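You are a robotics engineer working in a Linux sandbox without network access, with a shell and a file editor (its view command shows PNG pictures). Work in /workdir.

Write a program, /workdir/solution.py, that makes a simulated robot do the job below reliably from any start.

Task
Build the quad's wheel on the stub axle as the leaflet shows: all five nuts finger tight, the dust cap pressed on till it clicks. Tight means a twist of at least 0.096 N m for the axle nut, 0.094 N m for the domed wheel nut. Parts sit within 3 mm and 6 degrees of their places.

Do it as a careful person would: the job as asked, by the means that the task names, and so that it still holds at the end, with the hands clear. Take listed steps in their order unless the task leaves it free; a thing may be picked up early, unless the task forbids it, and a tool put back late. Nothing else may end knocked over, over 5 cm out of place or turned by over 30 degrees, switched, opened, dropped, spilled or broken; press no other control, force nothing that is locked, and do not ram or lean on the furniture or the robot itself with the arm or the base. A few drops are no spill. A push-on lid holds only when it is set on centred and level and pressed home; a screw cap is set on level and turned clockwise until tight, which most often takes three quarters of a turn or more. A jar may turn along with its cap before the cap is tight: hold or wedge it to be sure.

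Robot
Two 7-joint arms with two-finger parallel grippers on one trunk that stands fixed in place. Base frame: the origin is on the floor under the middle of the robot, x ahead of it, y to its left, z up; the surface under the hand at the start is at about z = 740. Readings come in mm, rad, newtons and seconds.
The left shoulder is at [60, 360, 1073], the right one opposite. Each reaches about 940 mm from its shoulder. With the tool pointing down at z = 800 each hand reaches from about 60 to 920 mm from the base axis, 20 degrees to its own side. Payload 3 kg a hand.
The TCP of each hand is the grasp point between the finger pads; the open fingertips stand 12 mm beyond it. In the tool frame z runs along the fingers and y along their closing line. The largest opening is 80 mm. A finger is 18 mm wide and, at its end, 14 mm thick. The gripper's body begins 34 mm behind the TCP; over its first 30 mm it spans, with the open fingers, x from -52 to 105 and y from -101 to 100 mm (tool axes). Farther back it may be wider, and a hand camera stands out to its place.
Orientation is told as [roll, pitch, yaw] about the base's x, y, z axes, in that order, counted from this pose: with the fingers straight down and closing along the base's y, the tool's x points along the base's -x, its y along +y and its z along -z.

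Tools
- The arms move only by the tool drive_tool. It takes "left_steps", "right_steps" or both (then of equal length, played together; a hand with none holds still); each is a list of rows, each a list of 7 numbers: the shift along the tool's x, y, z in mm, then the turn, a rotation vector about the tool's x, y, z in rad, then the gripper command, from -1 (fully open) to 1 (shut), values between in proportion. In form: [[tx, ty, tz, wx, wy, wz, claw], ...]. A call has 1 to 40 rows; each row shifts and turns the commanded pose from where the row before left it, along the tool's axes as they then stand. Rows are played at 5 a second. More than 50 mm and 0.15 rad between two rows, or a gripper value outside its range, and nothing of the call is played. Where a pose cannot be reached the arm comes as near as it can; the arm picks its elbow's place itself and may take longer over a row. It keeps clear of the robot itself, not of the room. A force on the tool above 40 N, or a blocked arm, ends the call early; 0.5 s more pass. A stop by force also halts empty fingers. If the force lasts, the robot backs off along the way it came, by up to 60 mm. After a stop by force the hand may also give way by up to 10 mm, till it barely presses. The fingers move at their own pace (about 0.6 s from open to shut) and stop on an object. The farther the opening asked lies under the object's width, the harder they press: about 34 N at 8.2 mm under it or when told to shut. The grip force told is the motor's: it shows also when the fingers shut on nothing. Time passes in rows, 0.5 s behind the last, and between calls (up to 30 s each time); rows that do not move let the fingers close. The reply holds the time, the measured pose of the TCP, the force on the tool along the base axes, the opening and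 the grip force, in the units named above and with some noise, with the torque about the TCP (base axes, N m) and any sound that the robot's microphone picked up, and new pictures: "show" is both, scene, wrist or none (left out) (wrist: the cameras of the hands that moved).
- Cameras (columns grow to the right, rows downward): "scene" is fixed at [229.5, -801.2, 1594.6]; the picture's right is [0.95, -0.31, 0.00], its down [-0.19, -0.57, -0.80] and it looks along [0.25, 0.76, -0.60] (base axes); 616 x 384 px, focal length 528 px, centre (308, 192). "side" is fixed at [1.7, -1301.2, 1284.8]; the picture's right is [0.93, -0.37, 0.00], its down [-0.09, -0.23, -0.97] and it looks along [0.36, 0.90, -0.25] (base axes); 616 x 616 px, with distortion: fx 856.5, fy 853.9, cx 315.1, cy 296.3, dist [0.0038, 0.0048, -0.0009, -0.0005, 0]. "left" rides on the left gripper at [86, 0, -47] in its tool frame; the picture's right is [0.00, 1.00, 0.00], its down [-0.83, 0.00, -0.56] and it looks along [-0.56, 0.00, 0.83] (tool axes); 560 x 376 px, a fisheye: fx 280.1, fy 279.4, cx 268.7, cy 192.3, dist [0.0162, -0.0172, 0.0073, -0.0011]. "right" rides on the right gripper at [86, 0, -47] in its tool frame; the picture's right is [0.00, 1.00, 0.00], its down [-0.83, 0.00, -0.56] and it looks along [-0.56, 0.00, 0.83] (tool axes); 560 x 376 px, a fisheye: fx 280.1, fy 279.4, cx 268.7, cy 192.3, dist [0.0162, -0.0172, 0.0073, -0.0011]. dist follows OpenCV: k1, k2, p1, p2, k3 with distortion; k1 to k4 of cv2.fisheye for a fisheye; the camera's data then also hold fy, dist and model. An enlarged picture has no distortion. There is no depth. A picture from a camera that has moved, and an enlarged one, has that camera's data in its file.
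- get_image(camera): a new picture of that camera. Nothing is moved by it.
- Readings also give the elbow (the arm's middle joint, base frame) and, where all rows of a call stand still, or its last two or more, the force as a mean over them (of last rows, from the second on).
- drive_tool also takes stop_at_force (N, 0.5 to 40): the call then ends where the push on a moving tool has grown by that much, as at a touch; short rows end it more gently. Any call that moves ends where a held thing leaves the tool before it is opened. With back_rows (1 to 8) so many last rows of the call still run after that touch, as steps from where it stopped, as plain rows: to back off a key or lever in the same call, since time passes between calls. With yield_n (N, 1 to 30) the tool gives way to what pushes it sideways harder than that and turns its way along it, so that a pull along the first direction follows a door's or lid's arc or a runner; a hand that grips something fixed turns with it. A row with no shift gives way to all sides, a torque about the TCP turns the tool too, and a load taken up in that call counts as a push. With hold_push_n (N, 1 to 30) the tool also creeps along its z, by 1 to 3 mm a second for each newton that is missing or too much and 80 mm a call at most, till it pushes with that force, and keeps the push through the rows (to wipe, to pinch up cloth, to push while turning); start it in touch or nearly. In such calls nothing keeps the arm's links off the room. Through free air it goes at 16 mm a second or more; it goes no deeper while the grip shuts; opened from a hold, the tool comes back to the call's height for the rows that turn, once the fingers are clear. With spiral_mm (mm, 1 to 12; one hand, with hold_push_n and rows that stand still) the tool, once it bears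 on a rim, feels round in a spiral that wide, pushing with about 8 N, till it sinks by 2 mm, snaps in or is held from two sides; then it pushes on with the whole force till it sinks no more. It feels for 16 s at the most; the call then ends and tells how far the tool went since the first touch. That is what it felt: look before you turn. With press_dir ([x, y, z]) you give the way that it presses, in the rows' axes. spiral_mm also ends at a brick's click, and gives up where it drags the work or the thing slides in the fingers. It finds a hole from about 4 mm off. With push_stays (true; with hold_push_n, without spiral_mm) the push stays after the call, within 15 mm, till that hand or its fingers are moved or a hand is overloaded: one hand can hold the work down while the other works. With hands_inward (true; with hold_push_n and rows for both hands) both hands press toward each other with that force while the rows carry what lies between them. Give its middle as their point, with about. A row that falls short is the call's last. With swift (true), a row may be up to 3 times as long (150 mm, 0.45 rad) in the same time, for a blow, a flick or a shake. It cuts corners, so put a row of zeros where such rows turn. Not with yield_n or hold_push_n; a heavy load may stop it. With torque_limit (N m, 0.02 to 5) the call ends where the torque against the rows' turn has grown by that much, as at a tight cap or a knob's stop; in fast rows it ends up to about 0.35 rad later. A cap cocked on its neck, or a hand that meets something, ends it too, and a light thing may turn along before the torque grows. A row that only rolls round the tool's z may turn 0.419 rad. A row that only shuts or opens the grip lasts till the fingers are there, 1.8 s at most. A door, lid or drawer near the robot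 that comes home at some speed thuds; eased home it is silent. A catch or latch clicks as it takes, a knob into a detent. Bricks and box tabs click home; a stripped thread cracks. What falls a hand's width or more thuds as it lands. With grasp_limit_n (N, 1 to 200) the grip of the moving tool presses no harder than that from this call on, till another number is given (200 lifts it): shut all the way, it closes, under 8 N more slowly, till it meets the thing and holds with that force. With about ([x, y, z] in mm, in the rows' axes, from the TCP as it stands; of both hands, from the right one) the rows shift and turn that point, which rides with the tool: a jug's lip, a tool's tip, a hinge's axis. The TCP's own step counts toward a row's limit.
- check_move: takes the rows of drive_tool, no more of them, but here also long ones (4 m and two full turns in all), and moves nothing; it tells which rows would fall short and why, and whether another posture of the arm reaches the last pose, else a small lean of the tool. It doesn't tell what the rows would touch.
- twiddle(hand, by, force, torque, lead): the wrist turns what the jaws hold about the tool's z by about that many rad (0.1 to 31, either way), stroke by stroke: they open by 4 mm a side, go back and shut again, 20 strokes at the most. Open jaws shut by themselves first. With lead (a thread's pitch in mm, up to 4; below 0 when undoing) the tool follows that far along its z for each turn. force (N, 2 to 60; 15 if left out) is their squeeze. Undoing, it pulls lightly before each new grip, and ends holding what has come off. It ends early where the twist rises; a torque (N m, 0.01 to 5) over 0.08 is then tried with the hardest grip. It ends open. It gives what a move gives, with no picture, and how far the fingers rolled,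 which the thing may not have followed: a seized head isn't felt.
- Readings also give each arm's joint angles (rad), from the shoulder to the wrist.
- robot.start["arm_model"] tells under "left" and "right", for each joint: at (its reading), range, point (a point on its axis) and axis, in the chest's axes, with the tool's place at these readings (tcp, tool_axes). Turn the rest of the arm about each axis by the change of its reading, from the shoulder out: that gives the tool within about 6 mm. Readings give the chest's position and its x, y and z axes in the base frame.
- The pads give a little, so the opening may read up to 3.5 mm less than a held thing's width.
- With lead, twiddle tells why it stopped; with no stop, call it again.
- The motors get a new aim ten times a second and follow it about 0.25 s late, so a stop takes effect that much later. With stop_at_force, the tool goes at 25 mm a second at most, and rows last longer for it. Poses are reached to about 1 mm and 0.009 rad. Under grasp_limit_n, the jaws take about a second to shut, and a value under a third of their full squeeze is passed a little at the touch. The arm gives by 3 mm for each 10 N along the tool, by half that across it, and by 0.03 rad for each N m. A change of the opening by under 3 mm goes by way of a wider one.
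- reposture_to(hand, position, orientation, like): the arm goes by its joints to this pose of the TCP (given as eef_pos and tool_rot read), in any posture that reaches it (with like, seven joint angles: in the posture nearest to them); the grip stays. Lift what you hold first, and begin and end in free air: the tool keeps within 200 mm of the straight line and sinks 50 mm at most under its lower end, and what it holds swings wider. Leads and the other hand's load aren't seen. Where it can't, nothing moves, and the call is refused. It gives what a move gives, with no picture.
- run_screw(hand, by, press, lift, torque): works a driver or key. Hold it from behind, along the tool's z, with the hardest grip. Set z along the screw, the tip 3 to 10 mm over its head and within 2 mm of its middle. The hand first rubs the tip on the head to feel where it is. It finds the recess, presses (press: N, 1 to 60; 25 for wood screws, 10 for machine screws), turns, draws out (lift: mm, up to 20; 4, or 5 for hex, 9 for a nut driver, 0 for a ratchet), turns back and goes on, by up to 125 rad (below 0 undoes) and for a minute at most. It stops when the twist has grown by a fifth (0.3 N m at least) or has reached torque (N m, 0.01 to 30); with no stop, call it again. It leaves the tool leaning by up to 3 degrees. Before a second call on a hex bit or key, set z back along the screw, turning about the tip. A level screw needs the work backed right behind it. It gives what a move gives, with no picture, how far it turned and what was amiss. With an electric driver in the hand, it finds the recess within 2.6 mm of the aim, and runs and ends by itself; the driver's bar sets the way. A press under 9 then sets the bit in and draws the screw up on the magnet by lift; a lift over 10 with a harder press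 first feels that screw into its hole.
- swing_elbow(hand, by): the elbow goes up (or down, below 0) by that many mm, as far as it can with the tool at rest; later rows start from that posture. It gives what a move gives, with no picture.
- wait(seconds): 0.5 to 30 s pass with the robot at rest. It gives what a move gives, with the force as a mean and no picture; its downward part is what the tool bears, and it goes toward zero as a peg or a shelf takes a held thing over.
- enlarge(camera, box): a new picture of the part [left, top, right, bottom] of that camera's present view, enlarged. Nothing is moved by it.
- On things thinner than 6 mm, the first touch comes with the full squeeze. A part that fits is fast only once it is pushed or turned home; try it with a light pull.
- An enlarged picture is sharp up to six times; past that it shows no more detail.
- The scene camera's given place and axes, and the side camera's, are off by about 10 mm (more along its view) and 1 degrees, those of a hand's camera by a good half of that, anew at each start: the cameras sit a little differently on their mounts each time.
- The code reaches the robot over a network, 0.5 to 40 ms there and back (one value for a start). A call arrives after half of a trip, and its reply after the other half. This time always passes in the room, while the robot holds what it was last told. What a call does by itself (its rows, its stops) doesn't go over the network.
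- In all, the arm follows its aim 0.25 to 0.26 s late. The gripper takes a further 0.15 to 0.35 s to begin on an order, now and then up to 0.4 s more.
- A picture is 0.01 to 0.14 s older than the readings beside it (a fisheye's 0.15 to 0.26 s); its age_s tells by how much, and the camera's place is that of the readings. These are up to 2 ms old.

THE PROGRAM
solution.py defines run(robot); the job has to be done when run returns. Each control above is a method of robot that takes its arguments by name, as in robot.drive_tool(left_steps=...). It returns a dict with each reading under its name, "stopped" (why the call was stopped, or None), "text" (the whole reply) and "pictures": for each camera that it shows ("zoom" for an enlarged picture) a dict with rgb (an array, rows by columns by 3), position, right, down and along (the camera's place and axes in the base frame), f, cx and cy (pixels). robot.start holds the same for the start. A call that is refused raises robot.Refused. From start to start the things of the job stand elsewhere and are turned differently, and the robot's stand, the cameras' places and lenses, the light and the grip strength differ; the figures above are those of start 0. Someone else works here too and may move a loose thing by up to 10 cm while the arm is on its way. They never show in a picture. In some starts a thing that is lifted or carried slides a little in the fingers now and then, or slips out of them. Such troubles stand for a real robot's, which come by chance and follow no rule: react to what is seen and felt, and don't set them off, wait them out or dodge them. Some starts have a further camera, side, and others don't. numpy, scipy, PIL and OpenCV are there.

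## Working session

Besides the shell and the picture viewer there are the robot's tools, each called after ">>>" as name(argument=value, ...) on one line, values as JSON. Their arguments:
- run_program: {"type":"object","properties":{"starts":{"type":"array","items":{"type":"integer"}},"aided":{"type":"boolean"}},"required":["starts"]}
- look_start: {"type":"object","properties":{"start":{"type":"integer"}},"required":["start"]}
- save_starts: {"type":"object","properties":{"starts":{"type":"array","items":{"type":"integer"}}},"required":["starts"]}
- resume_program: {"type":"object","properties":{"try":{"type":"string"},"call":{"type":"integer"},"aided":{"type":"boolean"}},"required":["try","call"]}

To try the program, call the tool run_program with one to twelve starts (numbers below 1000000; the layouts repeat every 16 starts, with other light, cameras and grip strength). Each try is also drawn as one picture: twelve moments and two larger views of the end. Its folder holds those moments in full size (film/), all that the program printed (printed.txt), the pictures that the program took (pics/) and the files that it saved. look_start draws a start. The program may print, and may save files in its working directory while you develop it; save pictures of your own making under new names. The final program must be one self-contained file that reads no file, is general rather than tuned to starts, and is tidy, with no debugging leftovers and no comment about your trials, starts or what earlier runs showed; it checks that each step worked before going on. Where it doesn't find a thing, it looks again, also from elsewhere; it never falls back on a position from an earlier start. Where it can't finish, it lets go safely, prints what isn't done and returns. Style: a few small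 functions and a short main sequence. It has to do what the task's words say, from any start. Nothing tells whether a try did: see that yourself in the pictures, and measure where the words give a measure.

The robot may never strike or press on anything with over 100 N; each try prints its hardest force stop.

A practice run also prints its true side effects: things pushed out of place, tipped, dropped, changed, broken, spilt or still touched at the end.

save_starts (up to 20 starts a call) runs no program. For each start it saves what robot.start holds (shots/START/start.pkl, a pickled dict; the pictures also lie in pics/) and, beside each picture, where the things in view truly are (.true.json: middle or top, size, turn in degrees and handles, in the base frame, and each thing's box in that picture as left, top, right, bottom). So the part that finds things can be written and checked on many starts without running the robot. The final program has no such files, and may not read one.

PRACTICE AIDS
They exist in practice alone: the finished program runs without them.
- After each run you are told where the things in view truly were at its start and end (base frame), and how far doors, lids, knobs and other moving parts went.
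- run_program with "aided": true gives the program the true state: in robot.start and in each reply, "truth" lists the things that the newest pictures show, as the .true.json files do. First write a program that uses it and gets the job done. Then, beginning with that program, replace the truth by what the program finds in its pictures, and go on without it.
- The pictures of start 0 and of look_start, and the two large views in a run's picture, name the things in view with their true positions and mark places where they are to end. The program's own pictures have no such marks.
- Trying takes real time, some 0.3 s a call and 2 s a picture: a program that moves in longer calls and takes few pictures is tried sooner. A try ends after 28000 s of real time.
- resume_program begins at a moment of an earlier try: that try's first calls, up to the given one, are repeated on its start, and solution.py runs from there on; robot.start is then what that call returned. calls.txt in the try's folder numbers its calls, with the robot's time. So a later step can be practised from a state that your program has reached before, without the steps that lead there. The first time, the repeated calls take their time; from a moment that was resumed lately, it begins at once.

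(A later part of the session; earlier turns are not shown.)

```bash
cd /workdir; cat src/a_core.py
```

```text
"""Builds the quad's wheel on its stub axle, guided by the wrist cameras and the force readings.

Lengths are in mm, angles in rad, forces in N. Places are in the base frame.
"""
from contextlib import suppress
from dataclasses import dataclass, replace
from functools import lru_cache

import cv2
import numpy as np
from scipy import ndimage, signal
from scipy.optimize import least_squares
from scipy.spatial.transform import Rotation

TURN = 2 * np.pi
UP = np.array([0.0, 0.0, 1.0])
DOWN = np.diag([-1.0, 1.0, -1.0])               # tool axes with the fingers straight down
UPPER_ARM, FOREARM = 326.6, 392.8
TIP = 12.0                                      # the fingertips beyond the TCP
LENS = np.array([86.0, 0.0, -47.0])             # the wrist camera's place, in tool axes
LENS_AXES = np.array([[0, 1, 0], [-0.8265, 0, -0.5629], [-0.5629, 0, 0.8265]]).T
LENS_PITCH = 0.598                              # the angle between its view and the fingers


class Trouble(Exception):
    """A step did not work."""


def rot(vector):
    return cv2.Rodrigues(np.array(vector, float))[0]


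def heading(angle):
    return np.array([np.cos(angle), np.sin(angle), 0.0])


def attitude(yaw, lean=(0, 0, 0)):
    """Tool axes for a turn about the vertical and then a lean (a level rotation vector)."""
    return rot(lean) @ rot(yaw * UP) @ DOWN


def lean_to(direction, angle):
    """The lean that swings the fingertips by `angle` toward the compass `direction`."""
    return angle * np.cross(heading(direction), UP)


def nearest(angle, to, period):
    return to + (angle - to + period / 2) % period - period / 2


def apart(a, b):
    return float(np.hypot(a[0] - b[0], a[1] - b[1]))


# ---------------------------------------------------------------- pictures and hands

class View:
    """An enlarged wrist picture with the pose it was taken from."""

    def __init__(self, picture, hand):
        self.rgb, self.f = picture["rgb"], picture["f"]
        self.centre = np.array([picture["cx"], picture["cy"]])
        axes = np.array([picture["right"], picture["down"], picture["along"]]).T
        self.R = Rotation.from_matrix(axes @ LENS_AXES.T).as_matrix()
        self.tcp, self.width, self.error = hand.tcp, hand.width, hand.error
        self.table_shade, self.axle = hand.table_shade, None    # the axle is noted where it can hide a part
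        self.soft = cv2.GaussianBlur(self.rgb.astype(np.float32), (0, 0), 1.0)
        self.log = cv2.GaussianBlur(np.log(self.rgb.astype(np.float32) + 25), (0, 0), 0.8)

    def pose(self):
        """The lens's place and axes, corrected by the calibrated mounting error."""
        R = rot([*self.error[6:] / 1000, 0]) @ self.R
        return self.tcp + R @ (LENS + self.error[:3]), R @ LENS_AXES @ rot(self.error[3:6] / 1000)

    def project(self, points):
        place, axes = self.pose()
        seen = (points - place) @ axes
        return self.centre + self.f * seen[..., :2] / np.maximum(seen[..., 2:], 1e-3)

    def holds(self, points):
        return (abs(self.project(points) - np.array(self.rgb.shape[1::-1]) / 2) < len(self.rgb) / 2 - 3).all(-1)

    def sample(self, image, points, outside=0):
        """The values of `image` at a two-dimensional array of points in the room."""
        pixel = np.clip(self.project(points), -9, 9999).astype(np.float32)
        return cv2.remap(image, pixel[..., 0], pixel[..., 1], cv2.INTER_LINEAR, borderValue=[outside] * 4)


class Hand:
    def __init__(self, robot, side):
        self.robot, self.side, self.sign = robot, side, 1 if side == "left" else -1
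        self.shoulder = np.add(robot.start["chest position"], robot.start["arm_model"][side]["point"][0])
        self.error = np.zeros(8)                # camera shift and turn, tilt of the pose readings
        self.table_shade = None                 # the table's colour in this hand's camera
        self.home = np.array([360.0, 420.0, 1090.0] if side == "left" else [330.0, -400.0, 1090.0])
        self.claw, self.load, self.heard = -1.0, None, ""
        self.read(robot.start)

    def read(self, reply):
        self.tcp = np.array(reply[self.side + "_eef_pos"], float)
        self.R = Rotation.from_euler("xyz", reply[self.side + "_tool_rot"]).as_matrix() @ DOWN
        self.force = np.array(reply[self.side + "_ft_force"])
        self.twist = reply[self.side + "_wrist_torque"][2]      # what resists a clockwise turn, in N m
        self.width, self.joints = reply[self.side + "_width"], np.array(reply[self.side + "_joint angles"])
        self.heard += str(reply.get("heard", ""))
        swing = np.cross(-UP, self.R[:, 2])
        self.lean = swing / np.sinc(np.arccos(min(1.0, -self.R[2, 2])) / np.pi)
        level = rot(-self.lean) @ self.R @ DOWN
        wrist = self.bearing(self.tcp) + self.sign * self.joints[6]
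        self.yaw = nearest(np.arctan2(level[1, 0], level[0, 0]), wrist, TURN)
        return reply

    def bearing(self, place):
        return np.arctan2(place[1] - self.shoulder[1], place[0] - self.shoulder[0])

    def flip_way(self, place):
        """The direction in which the fingers can lean far over at a place: outward if it is far off, else inward."""
        return self.bearing(place) + np.pi * (apart(place, self.shoulder) < 680)

    def wrist(self, tcp, lean):
        """The wrist joint's place from the shoulder."""
        along = attitude(0, lean)[:, 2]
        flange = tcp - 207 * along - self.shoulder
        inward = (flange[:2] @ along[:2]) * along - flange * [1, 1, 0]
        return flange + 88 * inward / np.linalg.norm(inward)

    def reaches(self, tcp, yaw=None, lean=(0, 0, 0), spare=8):
        """Whether a pose keeps the joints off their ends; at an end the arm would swing its elbow out."""
        if not 250 < np.linalg.norm(self.wrist(tcp, lean)) < UPPER_ARM + FOREARM - spare:
            return False
        *_, pitch, roll = self.posture(tcp, self.bearing(tcp) if yaw is None else yaw, lean, 0)
        return pitch > -0.38 and -3.4 < roll < 1.8

    def posture(self, tcp, yaw, lean, tuck):
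        """Joint angles for a pose, with the elbow upright or tucked in by `tuck`."""
        wrist, bearing = self.wrist(tcp, lean), self.bearing(tcp)
        bend = np.arccos(min(1, (wrist @ wrist - UPPER_ARM ** 2 - FOREARM ** 2) / (2 * UPPER_ARM * FOREARM)))
        upper = np.arctan2(wrist @ heading(bearing), wrist[2]) - np.angle(UPPER_ARM + FOREARM * np.exp(1j * bend))
        last = np.pi - np.dot(lean, lean_to(bearing, 1)) - upper - bend - 0.212
        upright = [-self.sign * bearing, upper - 0.255, 0, bend + 0.467, 0, last, self.sign * (yaw - bearing)]
        return upright + tuck * np.array([1, 0, -1, 0, 0.7, 0, -0.5])

    def drive(self, rows, **options):
        """Plays the rows; tells whether they were stopped."""
        for first in range(0, len(rows), 40):
            steps = [[*map(float, row), self.claw] for row in rows[first:first + 40]]
            stopped = self.read(self.robot.drive_tool(**{self.side + "_steps": steps}, **options))["stopped"]
            if self.load and abs(self.width - self.load.width) > 3:
                name, self.load = self.load.kind.name, None
                raise Trouble(f"the {name} slipped out of the fingers")
            if stopped:
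                return True
        return False

    def move(self, tcp, yaw=None, lean=(0, 0, 0), step=40, rest=1, **options):
        """Goes straight to a pose; tells whether it was stopped."""
        start = np.r_[self.tcp, self.yaw, self.lean]
        way = np.r_[tcp, self.yaw if yaw is None else yaw, lean] - start
        count = int(max(np.linalg.norm(way[:3]) / step, (abs(way[3]) + np.linalg.norm(way[4:])) / 0.14)) + 1
        rows, R = [], self.R
        for done in range(1, count + 1):
            pose = start + way * done / count
            after = attitude(pose[3], pose[4:])
            rows.append([*R.T @ way[:3] / count, *Rotation.from_matrix(R.T @ after).as_rotvec()])
            R = after
        return self.drive(rows + [[0] * 6] * rest, **options)

    def go(self, tcp, yaw=None, lean=(0, 0, 0), step=40, rest=1):
        """A move through free air. A fast one may outrun the joints, so it is tried again more slowly."""
        for pace in (step, step / 3):
            if not self.move(tcp, yaw, lean, pace, rest):
                return
            if np.linalg.norm(self.force) > 15:
                break
        raise Trouble(f"the {self.side} arm was stopped on its way")

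    def rise(self, z, step=30):
        if z > self.tcp[2] + 2:
            self.go([*self.tcp[:2], z], lean=self.lean, step=step, rest=0)

    def lower(self, tcp, force, lean=(0, 0, 0), step=4):
        """Goes down to a place in short stages that keep it in line; tells whether a touch ended it."""
        yaw = self.yaw
        return any(self.move([*(self.tcp[:2] + tcp[:2]) / 2, z], yaw, lean, step, rest=0, stop_at_force=force)
                   for z in np.arange(tcp[2], self.tcp[2] - 1, 14)[::-1])

    def roll(self, yaw, **options):
        """Rolls the upright hand quickly to a yaw; tells whether it was stopped."""
        count = int(abs(self.yaw - yaw) / 0.41) + 1
        return self.drive([[0, 0, 0, 0, 0, (self.yaw - yaw) / count]] * count, **options)

    def trim(self, tcp, yaw=None, lean=(0, 0, 0), within=0.45):
        """Nudges the hand until the readings show it at the pose."""
        yaw = self.yaw if yaw is None else yaw
        for _ in range(8):
            miss = tcp - self.tcp
            if max(np.hypot(*miss[:2]), abs(miss[2])) < within and abs(yaw - self.yaw) < 0.012:
                break
            self.move(self.tcp + 0.65 * miss, yaw, lean)

    def grip(self, width):
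        self.claw, self.load = float(np.clip(1 - width / 40, -1, 1)), None
        self.drive([[0] * 6] * 2)

    def swing(self, tcp, yaw, lean=(0, 0, 0), tuck=0.0):
        """Moves the empty hand on high by its joints, which keeps the elbow from straying toward the wall."""
        angles = Rotation.from_matrix(attitude(yaw, lean) @ DOWN).as_euler("xyz")
        try:
            reply = self.robot.reposture_to(hand=self.side, position=tcp.tolist(), orientation=angles.tolist(),
                                            like=self.posture(tcp, yaw, lean, tuck).tolist())
        except self.robot.Refused as refusal:
            NOTES.append(f"REFUSED {refusal} {tcp} {yaw} {lean}")  # dev
            return self.go(tcp, yaw, lean, step=25)
        if self.read(reply)["stopped"]:
            raise Trouble(f"the {self.side} arm was stopped on its way")

    def look(self, place, radius):
        """An enlarged picture of the surroundings of a place."""
        seen = ((place - self.tcp) @ self.R - LENS - self.error[:3]) @ LENS_AXES
        off = np.hypot(seen[0], seen[1])
        middle = (269, 192) + 280 * np.arctan2(off, seen[2]) * seen[:2] / max(off, 1e-6)
        half = int(np.clip(280 * np.arctan2(radius, np.linalg.norm(seen)), 45, 188))
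        left, top = np.clip(middle - half, 0, (560 - 2 * half, 376 - 2 * half)).astype(int).tolist()
        reply = self.robot.enlarge(camera=self.side, box=[left, top, left + 2 * half, top + 2 * half])
        return View(reply["pictures"]["zoom"], self)

    def camera_pose(self, place, distance, turn, tilt):
        """The pose that looks at a place, turned from the arm's bearing and leaning outward by `tilt`."""
        yaw, lean = self.bearing(place) + self.sign * turn, lean_to(self.bearing(place), tilt)
        return place - attitude(yaw, lean) @ (LENS + distance * LENS_AXES[:, 2]), yaw, lean

    def point_camera(self, place, distance, turn=0.0, tilt=0.0):
        """Goes to that pose if it is in reach; tells whether it is."""
        pose = self.camera_pose(place, distance, turn, tilt)
        if self.reaches(*pose, spare=15):
            self.swing(*pose)
            self.drive([[0] * 6] * 2)
        return self.reaches(*pose, spare=15)
```

```bash
cd /workdir; cat src/c_plate.py src/d_parts.py
```

```text
# ---------------------------------------------------------------- the axle's plate, and calibration on it

TABLE = 740.0                                   # the table's height, roughly
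PLATE_TOP, SCREW_TOP, AXLE_TIP = 10.0, 13.3, 84.3       # heights above the table
CALIBRATION_POSES = [                           # distance, turn from the arm's bearing, lean outward
    (220, 1.4, 0.3), (230, 0.7, -0.45), (400, 0.5, 0.2), (215, 0, 0), (380, 0, 0.25), (400, -0.5, 0.2),
    (230, -1.5, -0.3), (300, -2.2, 0.2), (220, -3.1, 0.5)]


def level_grid(middle, half, step):
    """Points of a level square round `middle`; rows run along x."""
    offsets = np.arange(-half, half + step / 2, step)
    x, y = np.meshgrid(offsets, offsets, indexing="ij")
    return middle + np.stack([x, y, 0 * x], -1)


def find_plate(hand, table):
    """Roughly where the blue square plate is: x, y, the table's height and its turn."""
    for x, y in ((620, 250), (520, 100), (720, 100), (520, 350)):
        middle = np.array([x, y, table + 12.0])
        hand.point_camera(middle, 340, 0, -0.4)
        grid = level_grid(middle, 300, 2)
        view = hand.look(middle, 400)
        red, green, blue = np.moveaxis(view.sample(view.log, grid), -1, 0)
        mask = ndimage.binary_opening((blue > green + 0.08) & (blue > red + 0.15), iterations=2)
        blobs, count = ndimage.label(ndimage.binary_fill_holes(mask))
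        for blob in range(1, count + 1):
            centre, sides, turn = cv2.minAreaRect(grid[blobs == blob][:, :2].astype(np.float32))
            if 98 < min(sides) and max(sides) < 124 and 4 * np.sum(blobs == blob) > 0.6 * np.prod(sides):
                return np.array([*centre, table, np.radians(turn)])
    raise Trouble("the axle's plate was not found")


def plate_screws(plate):
    corners = [heading(plate[3] + np.pi / 4 + k * np.pi / 2) for k in range(4)]
    return plate[:3] + SCREW_TOP * UP + 44 * np.sqrt(2) * np.array(corners)


def screw_pixel(view, screw, turn, search):
    """Where the picture shows the cross of a screw head near `screw`, and how well it matches."""
    step = 0.2
    along, across, _ = np.moveaxis(abs(level_grid(np.zeros(3), 3, step) @ rot(turn * UP)), -1, 0)
    slots = (np.minimum(along, across) < 0.5) & (np.maximum(along, across) < 2.6)
    cross = cv2.GaussianBlur(1 - slots.astype(np.float32), (0, 0), 1.2)
    patch = view.sample(view.rgb, level_grid(screw, search + 3, step)).astype(np.float32).sum(2)
    match = cv2.matchTemplate(patch, cross, cv2.TM_CCOEFF_NORMED)
    i, j = np.add(np.unravel_index(match[1:-1, 1:-1].argmax(), match[1:-1, 1:-1].shape), 1)
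    peak = np.array([i + summit(*match[i - 1:i + 2, j]), j + summit(*match[i, j - 1:j + 2])])
    return view.project(screw + [*(peak * step - search), 0]), match[i, j]


def summit(before, top, after):
    """The offset of a parabola's peak from the middle one of three samples."""
    return np.clip(0.5 * (before - after) / (before - 2 * top + after - 1e-9), -1, 1)


def table_shade(views):
    pixels = np.log(np.vstack([view.soft[::8, ::8].reshape(-1, 3) for view in views]) + 5)
    return np.median(pixels[2 * pixels[:, 1] > pixels[:, 0] + pixels[:, 2] + 0.2], 0)


def look_at_plate(hand, plate):
    """Pictures of the plate from many sides."""
    middle = plate[:3] + 30 * UP
    views = [hand.look(middle, 95) for pose in CALIBRATION_POSES if hand.point_camera(middle, *pose)]
    hand.table_shade = table_shade(views)
    return views


def calibrate(hand, views, plate, free=()):
    """Fits the camera's mounting error and the plate's `free` numbers to its screws; returns the plate's place."""
    start, free = np.r_[hand.error, plate], [*range(8), *(8 + i for i in free)]
    spread, fitted = np.array([6, 6, 6, 9, 9, 9, 2, 2, 10, 10, 10, 0.1])[free], start.copy()

    def misses(change):
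        fitted[free] = start[free] + change * spread
        screws = plate_screws(fitted[8:])
        for view in views:
            view.error = fitted[:8]
        return np.concatenate([view.project(screws[k]) - pixel for view, k, pixel in seen] + [0.4 * change])

    change, seen = np.zeros(len(free)), []
    for search in (20, 8, 3):
        found = [(view, k, *screw_pixel(view, screw, fitted[11], search))
                 for view in views for k, screw in enumerate(plate_screws(fitted[8:]))]
        seen = [(view, k, pixel) for view, k, pixel, match in found if match > 0.55]
        change = least_squares(misses, change, loss="cauchy", f_scale=search / 4).x
    close = np.sum(abs(misses(change)[:-len(free)]) < 1.5) / 2
    NOTES.append(f"CAL {hand.side} {fitted} {len(views)} {len(seen)} {close} {misses(change)[:-12].std():.2f}")  # dev
    if close < 7:
        raise Trouble(f"the {hand.side} camera could not be calibrated")
    hand.error = fitted[:8]
    return fitted[8:]


def feel_table(hand, plate):
    """The table's height, from a touch on the axle's tip."""
    tip = plate[:3] + (AXLE_TIP + TIP) * UP
    hand.grip(0)
    hand.swing(tip + 70 * UP, hand.bearing(tip))
    hand.go(tip + 7 * UP, step=20)
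    if not hand.lower(tip - 7 * UP, 3, step=0.7):
        raise Trouble("the axle was not felt where it was seen")
    height = hand.tcp[2] - TIP - AXLE_TIP
    NOTES.append(f"TOUCH {height:.2f} {hand.force}")  # dev
    hand.rise(tip[2] + 80)
    return height


def locate_plate(hand):
    """The plate's place and turn; the hand's camera is calibrated on the way."""
    plate = find_plate(hand, TABLE)
    views = look_at_plate(hand, plate)
    plate = calibrate(hand, views, plate, free=(0, 1, 2, 3))
    plate[2] = feel_table(hand, plate)
    return calibrate(hand, views, plate, free=(0, 1, 3))


# ---------------------------------------------------------------- the parts and how they look

STUD_CIRCLE = 33.0


def ring(radius, z, count=40, at=(0, 0), facing=0):
    """Edge points as rows of place, tangent and the side from which they show (zero: from all sides)."""
    angle = np.linspace(0, TURN, count, endpoint=False)
    cos, sin, zero = np.cos(angle), np.sin(angle), 0 * angle
    return np.stack([at[0] + radius * cos, at[1] + radius * sin, zero + z, -sin, cos, zero,
                     facing * cos, facing * sin, zero], 1)


def four_rings(radius, z):
    return np.vstack([ring(radius, z, 16, STUD_CIRCLE * heading(k * np.pi / 2)) for k in range(4)])


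def hexagon(across, z, facing=0):
    flats = np.repeat(ring(across / 2, z, 6, facing=facing), 7, axis=0)
    flats[:, :3] += flats[:, 3:6] * np.tile(np.linspace(-0.24, 0.24, 7) * across, 6)[:, None]
    return flats


def sides(start, end, x=0):
    """A straight edge between two points given as y and z, and its mirror image."""
    ys, zs = np.linspace(start, end, round(apart(start, end)) + 2)[1:-1].T
    return np.array([(x, side * y, z, 0, side * (end[0] - start[0]), end[1] - start[1], 0, 0, 0)
                     for y, z in zip(ys, zs) for side in (-1, 1)])


@dataclass(eq=False)
class Kind:
    name: str
    count: int
    radius: float
    height: float
    edges: list
    colour: tuple                               # its name, and the radius and height where it shows
    width: float                                # the opening at which the fingers meet it
    tips: float                                 # the fingertips above its underside when it is held
    period: float = 0.0                         # the turn after which it looks the same (0: round)
    inside: bool = False                        # held by spreading the fingers in its bore
    becomes: "Kind" = None                      # of a fallen part: what a quarter turn makes of it

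    def upright(self):
        return self.becomes.upright() if self.becomes else self


def on_its_side(kind, height, period, edges):
    """A part that lies with its underside toward y; the edges are given as if it stood."""
    edges = (np.vstack(edges).reshape(-1, 3)[:, [1, 2, 0]] * (1, -1, 1)).reshape(-1, 9)
    edges[:, :3] += (0, kind.height / 2, height / 2)
    return Kind(kind.name, kind.count, np.hypot(kind.height, height) / 2, height, [edges], (kind.colour[0], 3, height),
                2 * kind.radius, max(2, height / 2 - 6), period, becomes=kind)


COLLAR = Kind("brass collar", 1, 11, 8, [ring(11, 7.4), ring(6.4, 7.4), ring(11, 0.1, facing=1)],
              ("brass", 8.7, 8), 22, 1.5)
BEARING = Kind("wheel bearing", 2, 16, 10,
               [ring(13.45, 9.75), ring(8.9, 9.75), ring(15.9, 9.7), ring(15.8, 0.2, facing=1)],
               ("red", 11.2, 9.8), 32, 5)
TUBE = Kind("distance tube", 1, 9, 20, [ring(8.95, 19.6), ring(6.45, 19.6), ring(8.9, 0.3, facing=1)],
            ("steel", 7.7, 20), 18, 6)
HUB = Kind("wheel hub", 1, 43, 53, [ring(42.7, 35, 60), ring(16.3, 44.5), ring(20.8, 44.5), four_rings(3, 53.1)],
           ("steel", 39, 35), 42, 36.5, np.pi / 2)
AXLE_NUT = Kind("axle nut", 1, 10.5, 10, [hexagon(17, 10), ring(5.33, 10), ring(10.45, 1.8, facing=1)],
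                ("steel", 7, 10), 17, 5.5, np.pi / 3)
LOWER_RIM = Kind("lower rim half", 1, 64, 22,
                 [ring(21.45, 22.2), ring(50.8, 20.7, facing=1), four_rings(4.65, 22.2), ring(63.8, 0.2, facing=1)],
                 ("red", 43, 22), 14, 17.5, np.pi / 2, True)
TYRE = Kind("tyre", 1, 109, 58, [ring(51.7, 45.4, 80), ring(51.7, 11.4, 80, facing=-1)],
            ("black", 80, 56), 75, 33, 0, True)
UPPER_RIM = Kind("upper rim half", 1, 64, 22, [ring(64, 22, 60), ring(49.45, 22), ring(21.2, 1), four_rings(4.5, 1.5)],
                 ("red", 57, 22), 68, 6, np.pi / 2, True)
DOMED_NUT = Kind("domed nut", 4, 7.5, 28, [ring(3, 28, 24), hexagon(13, 22, 1), hexagon(13, 0, 1)],
                 ("steel", 2, 28), 13, 16, np.pi / 3)
CAP = Kind("dust cap", 1, 16, 26, [ring(15.9, 21), ring(15.9, 0.3, facing=1)],
           ("black", 13, 24), 32, 12)
KINDS = [TYRE, LOWER_RIM, UPPER_RIM, HUB, BEARING, CAP, COLLAR, AXLE_NUT, TUBE, DOMED_NUT]

LYING_TUBE = on_its_side(TUBE, 18, np.pi, [ring(9, 0.2, facing=1), ring(9, 19.8, facing=1), sides((9, 0), (9, 20))])
LYING_NUT = on_its_side(DOMED_NUT, 13, TURN, [
    hexagon(13, 0, 1), hexagon(13, 22, 1), sides((7.5, 0), (7.5, 22)), sides((3.75, 0), (3.75, 22), 6.5),
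    sides((6.2, 23), (4.9, 26.2)), sides((4.9, 26.2), (2, 28.4))])
LYING_CAP = on_its_side(CAP, 32, TURN, [ring(15.9, 0.3, facing=1), sides((15.9, 0), (15.9, 21)),
                                             sides((14, 23), (4, 26))])
UPTURNED_CAP = replace(CAP, edges=[ring(15.9, 25.8), ring(12.9, 25.8), ring(15.9, 5, facing=1)], becomes=LYING_CAP)
STANDING, LYING = KINDS + [UPTURNED_CAP], [LYING_TUBE, LYING_NUT, LYING_CAP]


def placed(edges, pose):
    """Places, tangents and facings of edge points; a pose is the underside's middle, the turn and two tilts."""
    R = rot([pose[4], pose[5], 0]) @ rot(pose[3] * UP)
    return pose[:3] + edges[:, :3] @ R.T, edges[:, 3:6] @ R.T, edges[:, 6:] @ R.T


def showing(view, edges, pose):
    """Those edge points that face the camera and are not behind a finger or the axle."""
    places, _, facings = placed(edges, pose)
    rays = view.pose()[0] - places
    rays /= np.linalg.norm(rays, axis=1)[:, None]
    faces = (np.sum(facings * rays, 1) > 0.15) | ~facings.any(1)
    sight = places[:, None] + np.arange(0, 60.0)[:, None] * rays[:, None]
    x, y, z = np.moveaxis((sight - view.tcp) @ view.R, -1, 0)
    depth = abs(y) - view.width / 2
    hidden = (abs(x) < 10) & (z < TIP + 1) & (depth > -0.5) & (depth < 15 + 0.6 * np.clip(-z - 5, 0, 20))
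    if view.axle is not None:
        x, y, z = np.moveaxis(sight - view.axle, -1, 0)
        hidden |= (np.hypot(x, y) < 5.2) & (z < AXLE_TIP)
    return edges[faces & ~hidden.any(1)]


def nearby_edges(view, places, tangents, reach):
    """For each point the strongest edge within `reach` pixels: its pixel, its normal, and whether there is one."""
    pixels = view.project(places)
    normals = (view.project(places + 0.1 * tangents) - pixels)[:, ::-1] * (1, -1)
    normals /= np.linalg.norm(normals, axis=1)[:, None] + 1e-12
    offsets = np.arange(-reach - 1, reach + 1.01, 0.5)
    line = np.clip(pixels[:, None] + offsets[:, None] * normals[:, None], -9, 9999).astype(np.float32)
    profile = cv2.remap(view.log, line[..., 0], line[..., 1], cv2.INTER_LINEAR, borderMode=cv2.BORDER_REPLICATE)
    slope = np.linalg.norm(profile[:, 2:] - profile[:, :-2], axis=2)
    best, row = slope[:, 1:-1].argmax(1) + 1, np.arange(len(pixels))
    before, top, after = slope[row, best - 1], slope[row, best], slope[row, best + 1]
    found = (top >= np.maximum(before, after)) & (top > 0.03) & view.holds(places)
    return pixels + (offsets[best + 1] + 0.5 * summit(before, top, after))[:, None] * normals, normals, found


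def edge_misses(view, kind, pose, free, reach):
    """Pixels from the part's edges to the picture's, their slopes by the `free` numbers, and the edges sought."""
    edges = showing(view, np.vstack(kind.edges), pose)
    span = max(1.5, round(reach * view.f / np.linalg.norm(pose[:3] - view.pose()[0])))
    if len(edges) < 10:
        return np.zeros(0), np.zeros((0, len(free))), 10
    pixels, normals, found = nearby_edges(view, *placed(edges, pose)[:2], span)
    now, *nudged = [np.sum((view.project(placed(edges, pose + nudge)[0]) - pixels) * normals, 1)[found] / span
                    for nudge in [0, *1e-3 * np.eye(6)[free]]]
    return now, (nudged - now).T * 1e3, len(edges)


def fit(views, kind, pose, free=(0, 1, 3), reach=2.0):
    """Adjusts the `free` numbers of a pose to the pictures' edges; returns it with the share of edges found."""
    pose, free = np.array(pose, float), [i for i in free if i != 3 or kind.period]
    for span in (reach, reach / 2, 0.6, 0.4, 0.3):
        misses, slopes, sought = zip(*(edge_misses(view, kind, pose, free, span) for view in views))
        misses, slopes, change = np.concatenate(misses), np.vstack(slopes), np.zeros(len(free))
        for _ in range(8):
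            weighted = slopes.T / (1 + (4 * (misses + slopes @ change)) ** 2)
            change = -np.linalg.solve(weighted @ slopes + 0.003 * np.eye(len(free)), weighted @ misses)
        pose[free] += change
    return pose, len(misses) / sum(sought)


def colours(view, points):
    """For each colour, at which of a two-dimensional array of points the picture shows it."""
    seen = view.sample(view.soft, points)
    shade = np.log(seen + 5) - view.table_shade
    red, green, blue = np.moveaxis(shade, -1, 0)
    bright = shade.mean(-1)
    found = dict(table=np.linalg.norm(shade - bright[..., None], axis=-1) < 0.085, red=red - green > 0.6,
                 brass=(green - blue > 0.2) & (red - green < 0.6) & (red > green),
                 tape=(green - blue > 0.35) & (red - green < 0.5), plate=blue - green > 0.3)
    found["black"] = (bright < -0.45) & ~(found["table"] | found["red"] | found["brass"])
    found["steel"] = ~(found["red"] | found["brass"])
    found["brass"] |= (seen[..., :2].min(-1) > 235) & ~found["table"]      # a glint has no colour
    return {name: where & view.holds(points) for name, where in found.items()}


def colour_share(view, kind, place):
    """How much of the part's colour shows where it should, if the part is at this place."""
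    colour, radius, z = kind.colour
    return colours(view, place + ring(radius, z)[None, :, :3])[colour].mean()


def stands_alone(view, kind, place):
    """Whether the part's colour shows at a place, with bare table or plate round it."""
    around = colours(view, place + ring(kind.radius + 10, 0)[None, :, :3])
    return colour_share(view, kind, place) > 0.55 and np.mean(around["table"] | around["tape"] | around["plate"]) > 0.3


def is_hollow(view, place):
    """Whether the cap at this place shows its dark inside within a lighter rim."""
    rim, inside = (view.sample(view.log, place + ring(radius, CAP.height)[None, :, :3]).mean() for radius in (14.4, 11))
    return rim - inside > 0.27


def edge_field(view, grid):
    """The picture's edges on a grid as complex numbers: up to 1 in size, with twice their normal's angle."""
    flat = view.sample(view.log, grid)
    field = np.sum((cv2.Scharr(flat, -1, 0, 1) + 1j * cv2.Scharr(flat, -1, 1, 0)) ** 2, 2) / 32 ** 2
    return field / (abs(field) + 0.04 ** 2)


def ring_scores(view, kind, grid, step):
    """How well the picture's edges run like the rings of the part, if it stands at each point of a grid."""
    x, y, _ = np.moveaxis(level_grid(np.zeros(3), (kind.radius // step + 2) * step, step), -1, 0)
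    scores = []
    for edges in kind.edges:
        if np.ptp(np.hypot(*edges[:, :2].T)) < 2 and edges[0, 2] > kind.height / 2:
            band = np.exp(-((np.hypot(x, y) - np.hypot(*edges[:, :2].T).mean()) / step) ** 2)
            kernel = band / band.sum() * np.exp(-2j * np.arctan2(y, x))
            scores.append(signal.fftconvolve(edge_field(view, grid + edges[0, 2] * UP), kernel, "same").real)
    return np.mean(scores, 0)


def outline_scores(view, kind, grid, step, turns):
    """How well they run like the edges of the part, if it lies at each point of the grid; a map for each turn."""
    edges = np.array([edge for edge in kind.edges[0] if edge[2] > 0.4 * kind.height])
    heights, level = np.unique(np.round(edges[:, 2] / 2) * 2, return_inverse=True)
    fields = np.array([ndimage.gaussian_filter(edge_field(view, grid + z * UP), 0.6) for z in heights], "complex64")
    seen = colours(view, grid + kind.height * UP)
    solid = seen[kind.colour[0]] & ~seen["table"] & ~seen["plate"]
    lit = ndimage.uniform_filter(1.0 * (solid & (seen["black"] == (kind is LYING_CAP))), 4)     # no mere shadow
    i, j = np.nonzero(ndimage.binary_erosion(solid, iterations=2))
    scores = np.zeros((len(turns), *grid.shape[:2]))
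    for score, turn in zip(scores, turns):
        places, tangents, _ = placed(edges, np.array([0, 0, 0, turn, 0, 0]))
        di, dj, _ = np.round(places / step).astype(int).T
        wanted = -np.exp(-2j * np.arctan2(tangents[:, 1], tangents[:, 0])).astype("complex64")
        cells = (i * len(grid) + j)[:, None] + (level * len(grid) + di) * len(grid) + dj
        crown = np.round((kind.becomes.height / 2 - 3.5) * heading(turn - np.pi / 2) / step) @ (len(grid), 1, 0)
        score[i, j] = (0.85 * (fields.take(cells, mode="wrap") @ wanted).real / len(edges)
                       + 0.15 * lit.take(i * len(grid) + j + int(crown), mode="wrap"))
    return scores


def best_fit(views, kind, place, **options):
    """The best level fit near a place, over all turns of the part."""
    turns = np.arange(0, kind.period, 2.5 / min(kind.radius, STUD_CIRCLE)) if kind.period else [0]
    return max((fit(views, kind, [*place, turn, 0, 0], **options) for turn in turns), key=lambda found: found[1])


def sightings(view, kind, middle, half):
    """Poses and scores of what looks like this kind of part, resting within `half` of `middle` and at its height."""
    step, turns, found = max(0.8, kind.radius / 50), np.arange(0, kind.period, np.pi / 24), []
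    grid = level_grid(middle, half + kind.radius + 2 * step, step)
    maps = outline_scores(view, kind, grid, step, turns) if kind in LYING else ring_scores(view, kind, grid, step)[None]
    score = maps.max(0)
    peaks = (score == ndimage.maximum_filter(score, 7)) & (score > 0.25) & (abs(grid - middle).max(2) <= half)
    for i, j in np.argwhere(peaks)[np.argsort(-score[peaks])]:
        if all(apart(grid[i, j], pose) > kind.radius / 2 for pose, _ in found) and stands_alone(view, kind, grid[i, j]):
            pose, share = (fit([view], kind, [*grid[i, j], turns[maps[:, i, j].argmax()], 0, 0], reach=1.5)
                           if kind in LYING else best_fit([view], kind, grid[i, j], reach=1.5))
            found.append((pose, (score[i, j] + 2 * share) / 3))
            DBG.append((score[i, j], share))  # dev
            if len(found) > 2 * kind.count + 2:
                break
    return found
DBG = []  # dev
```

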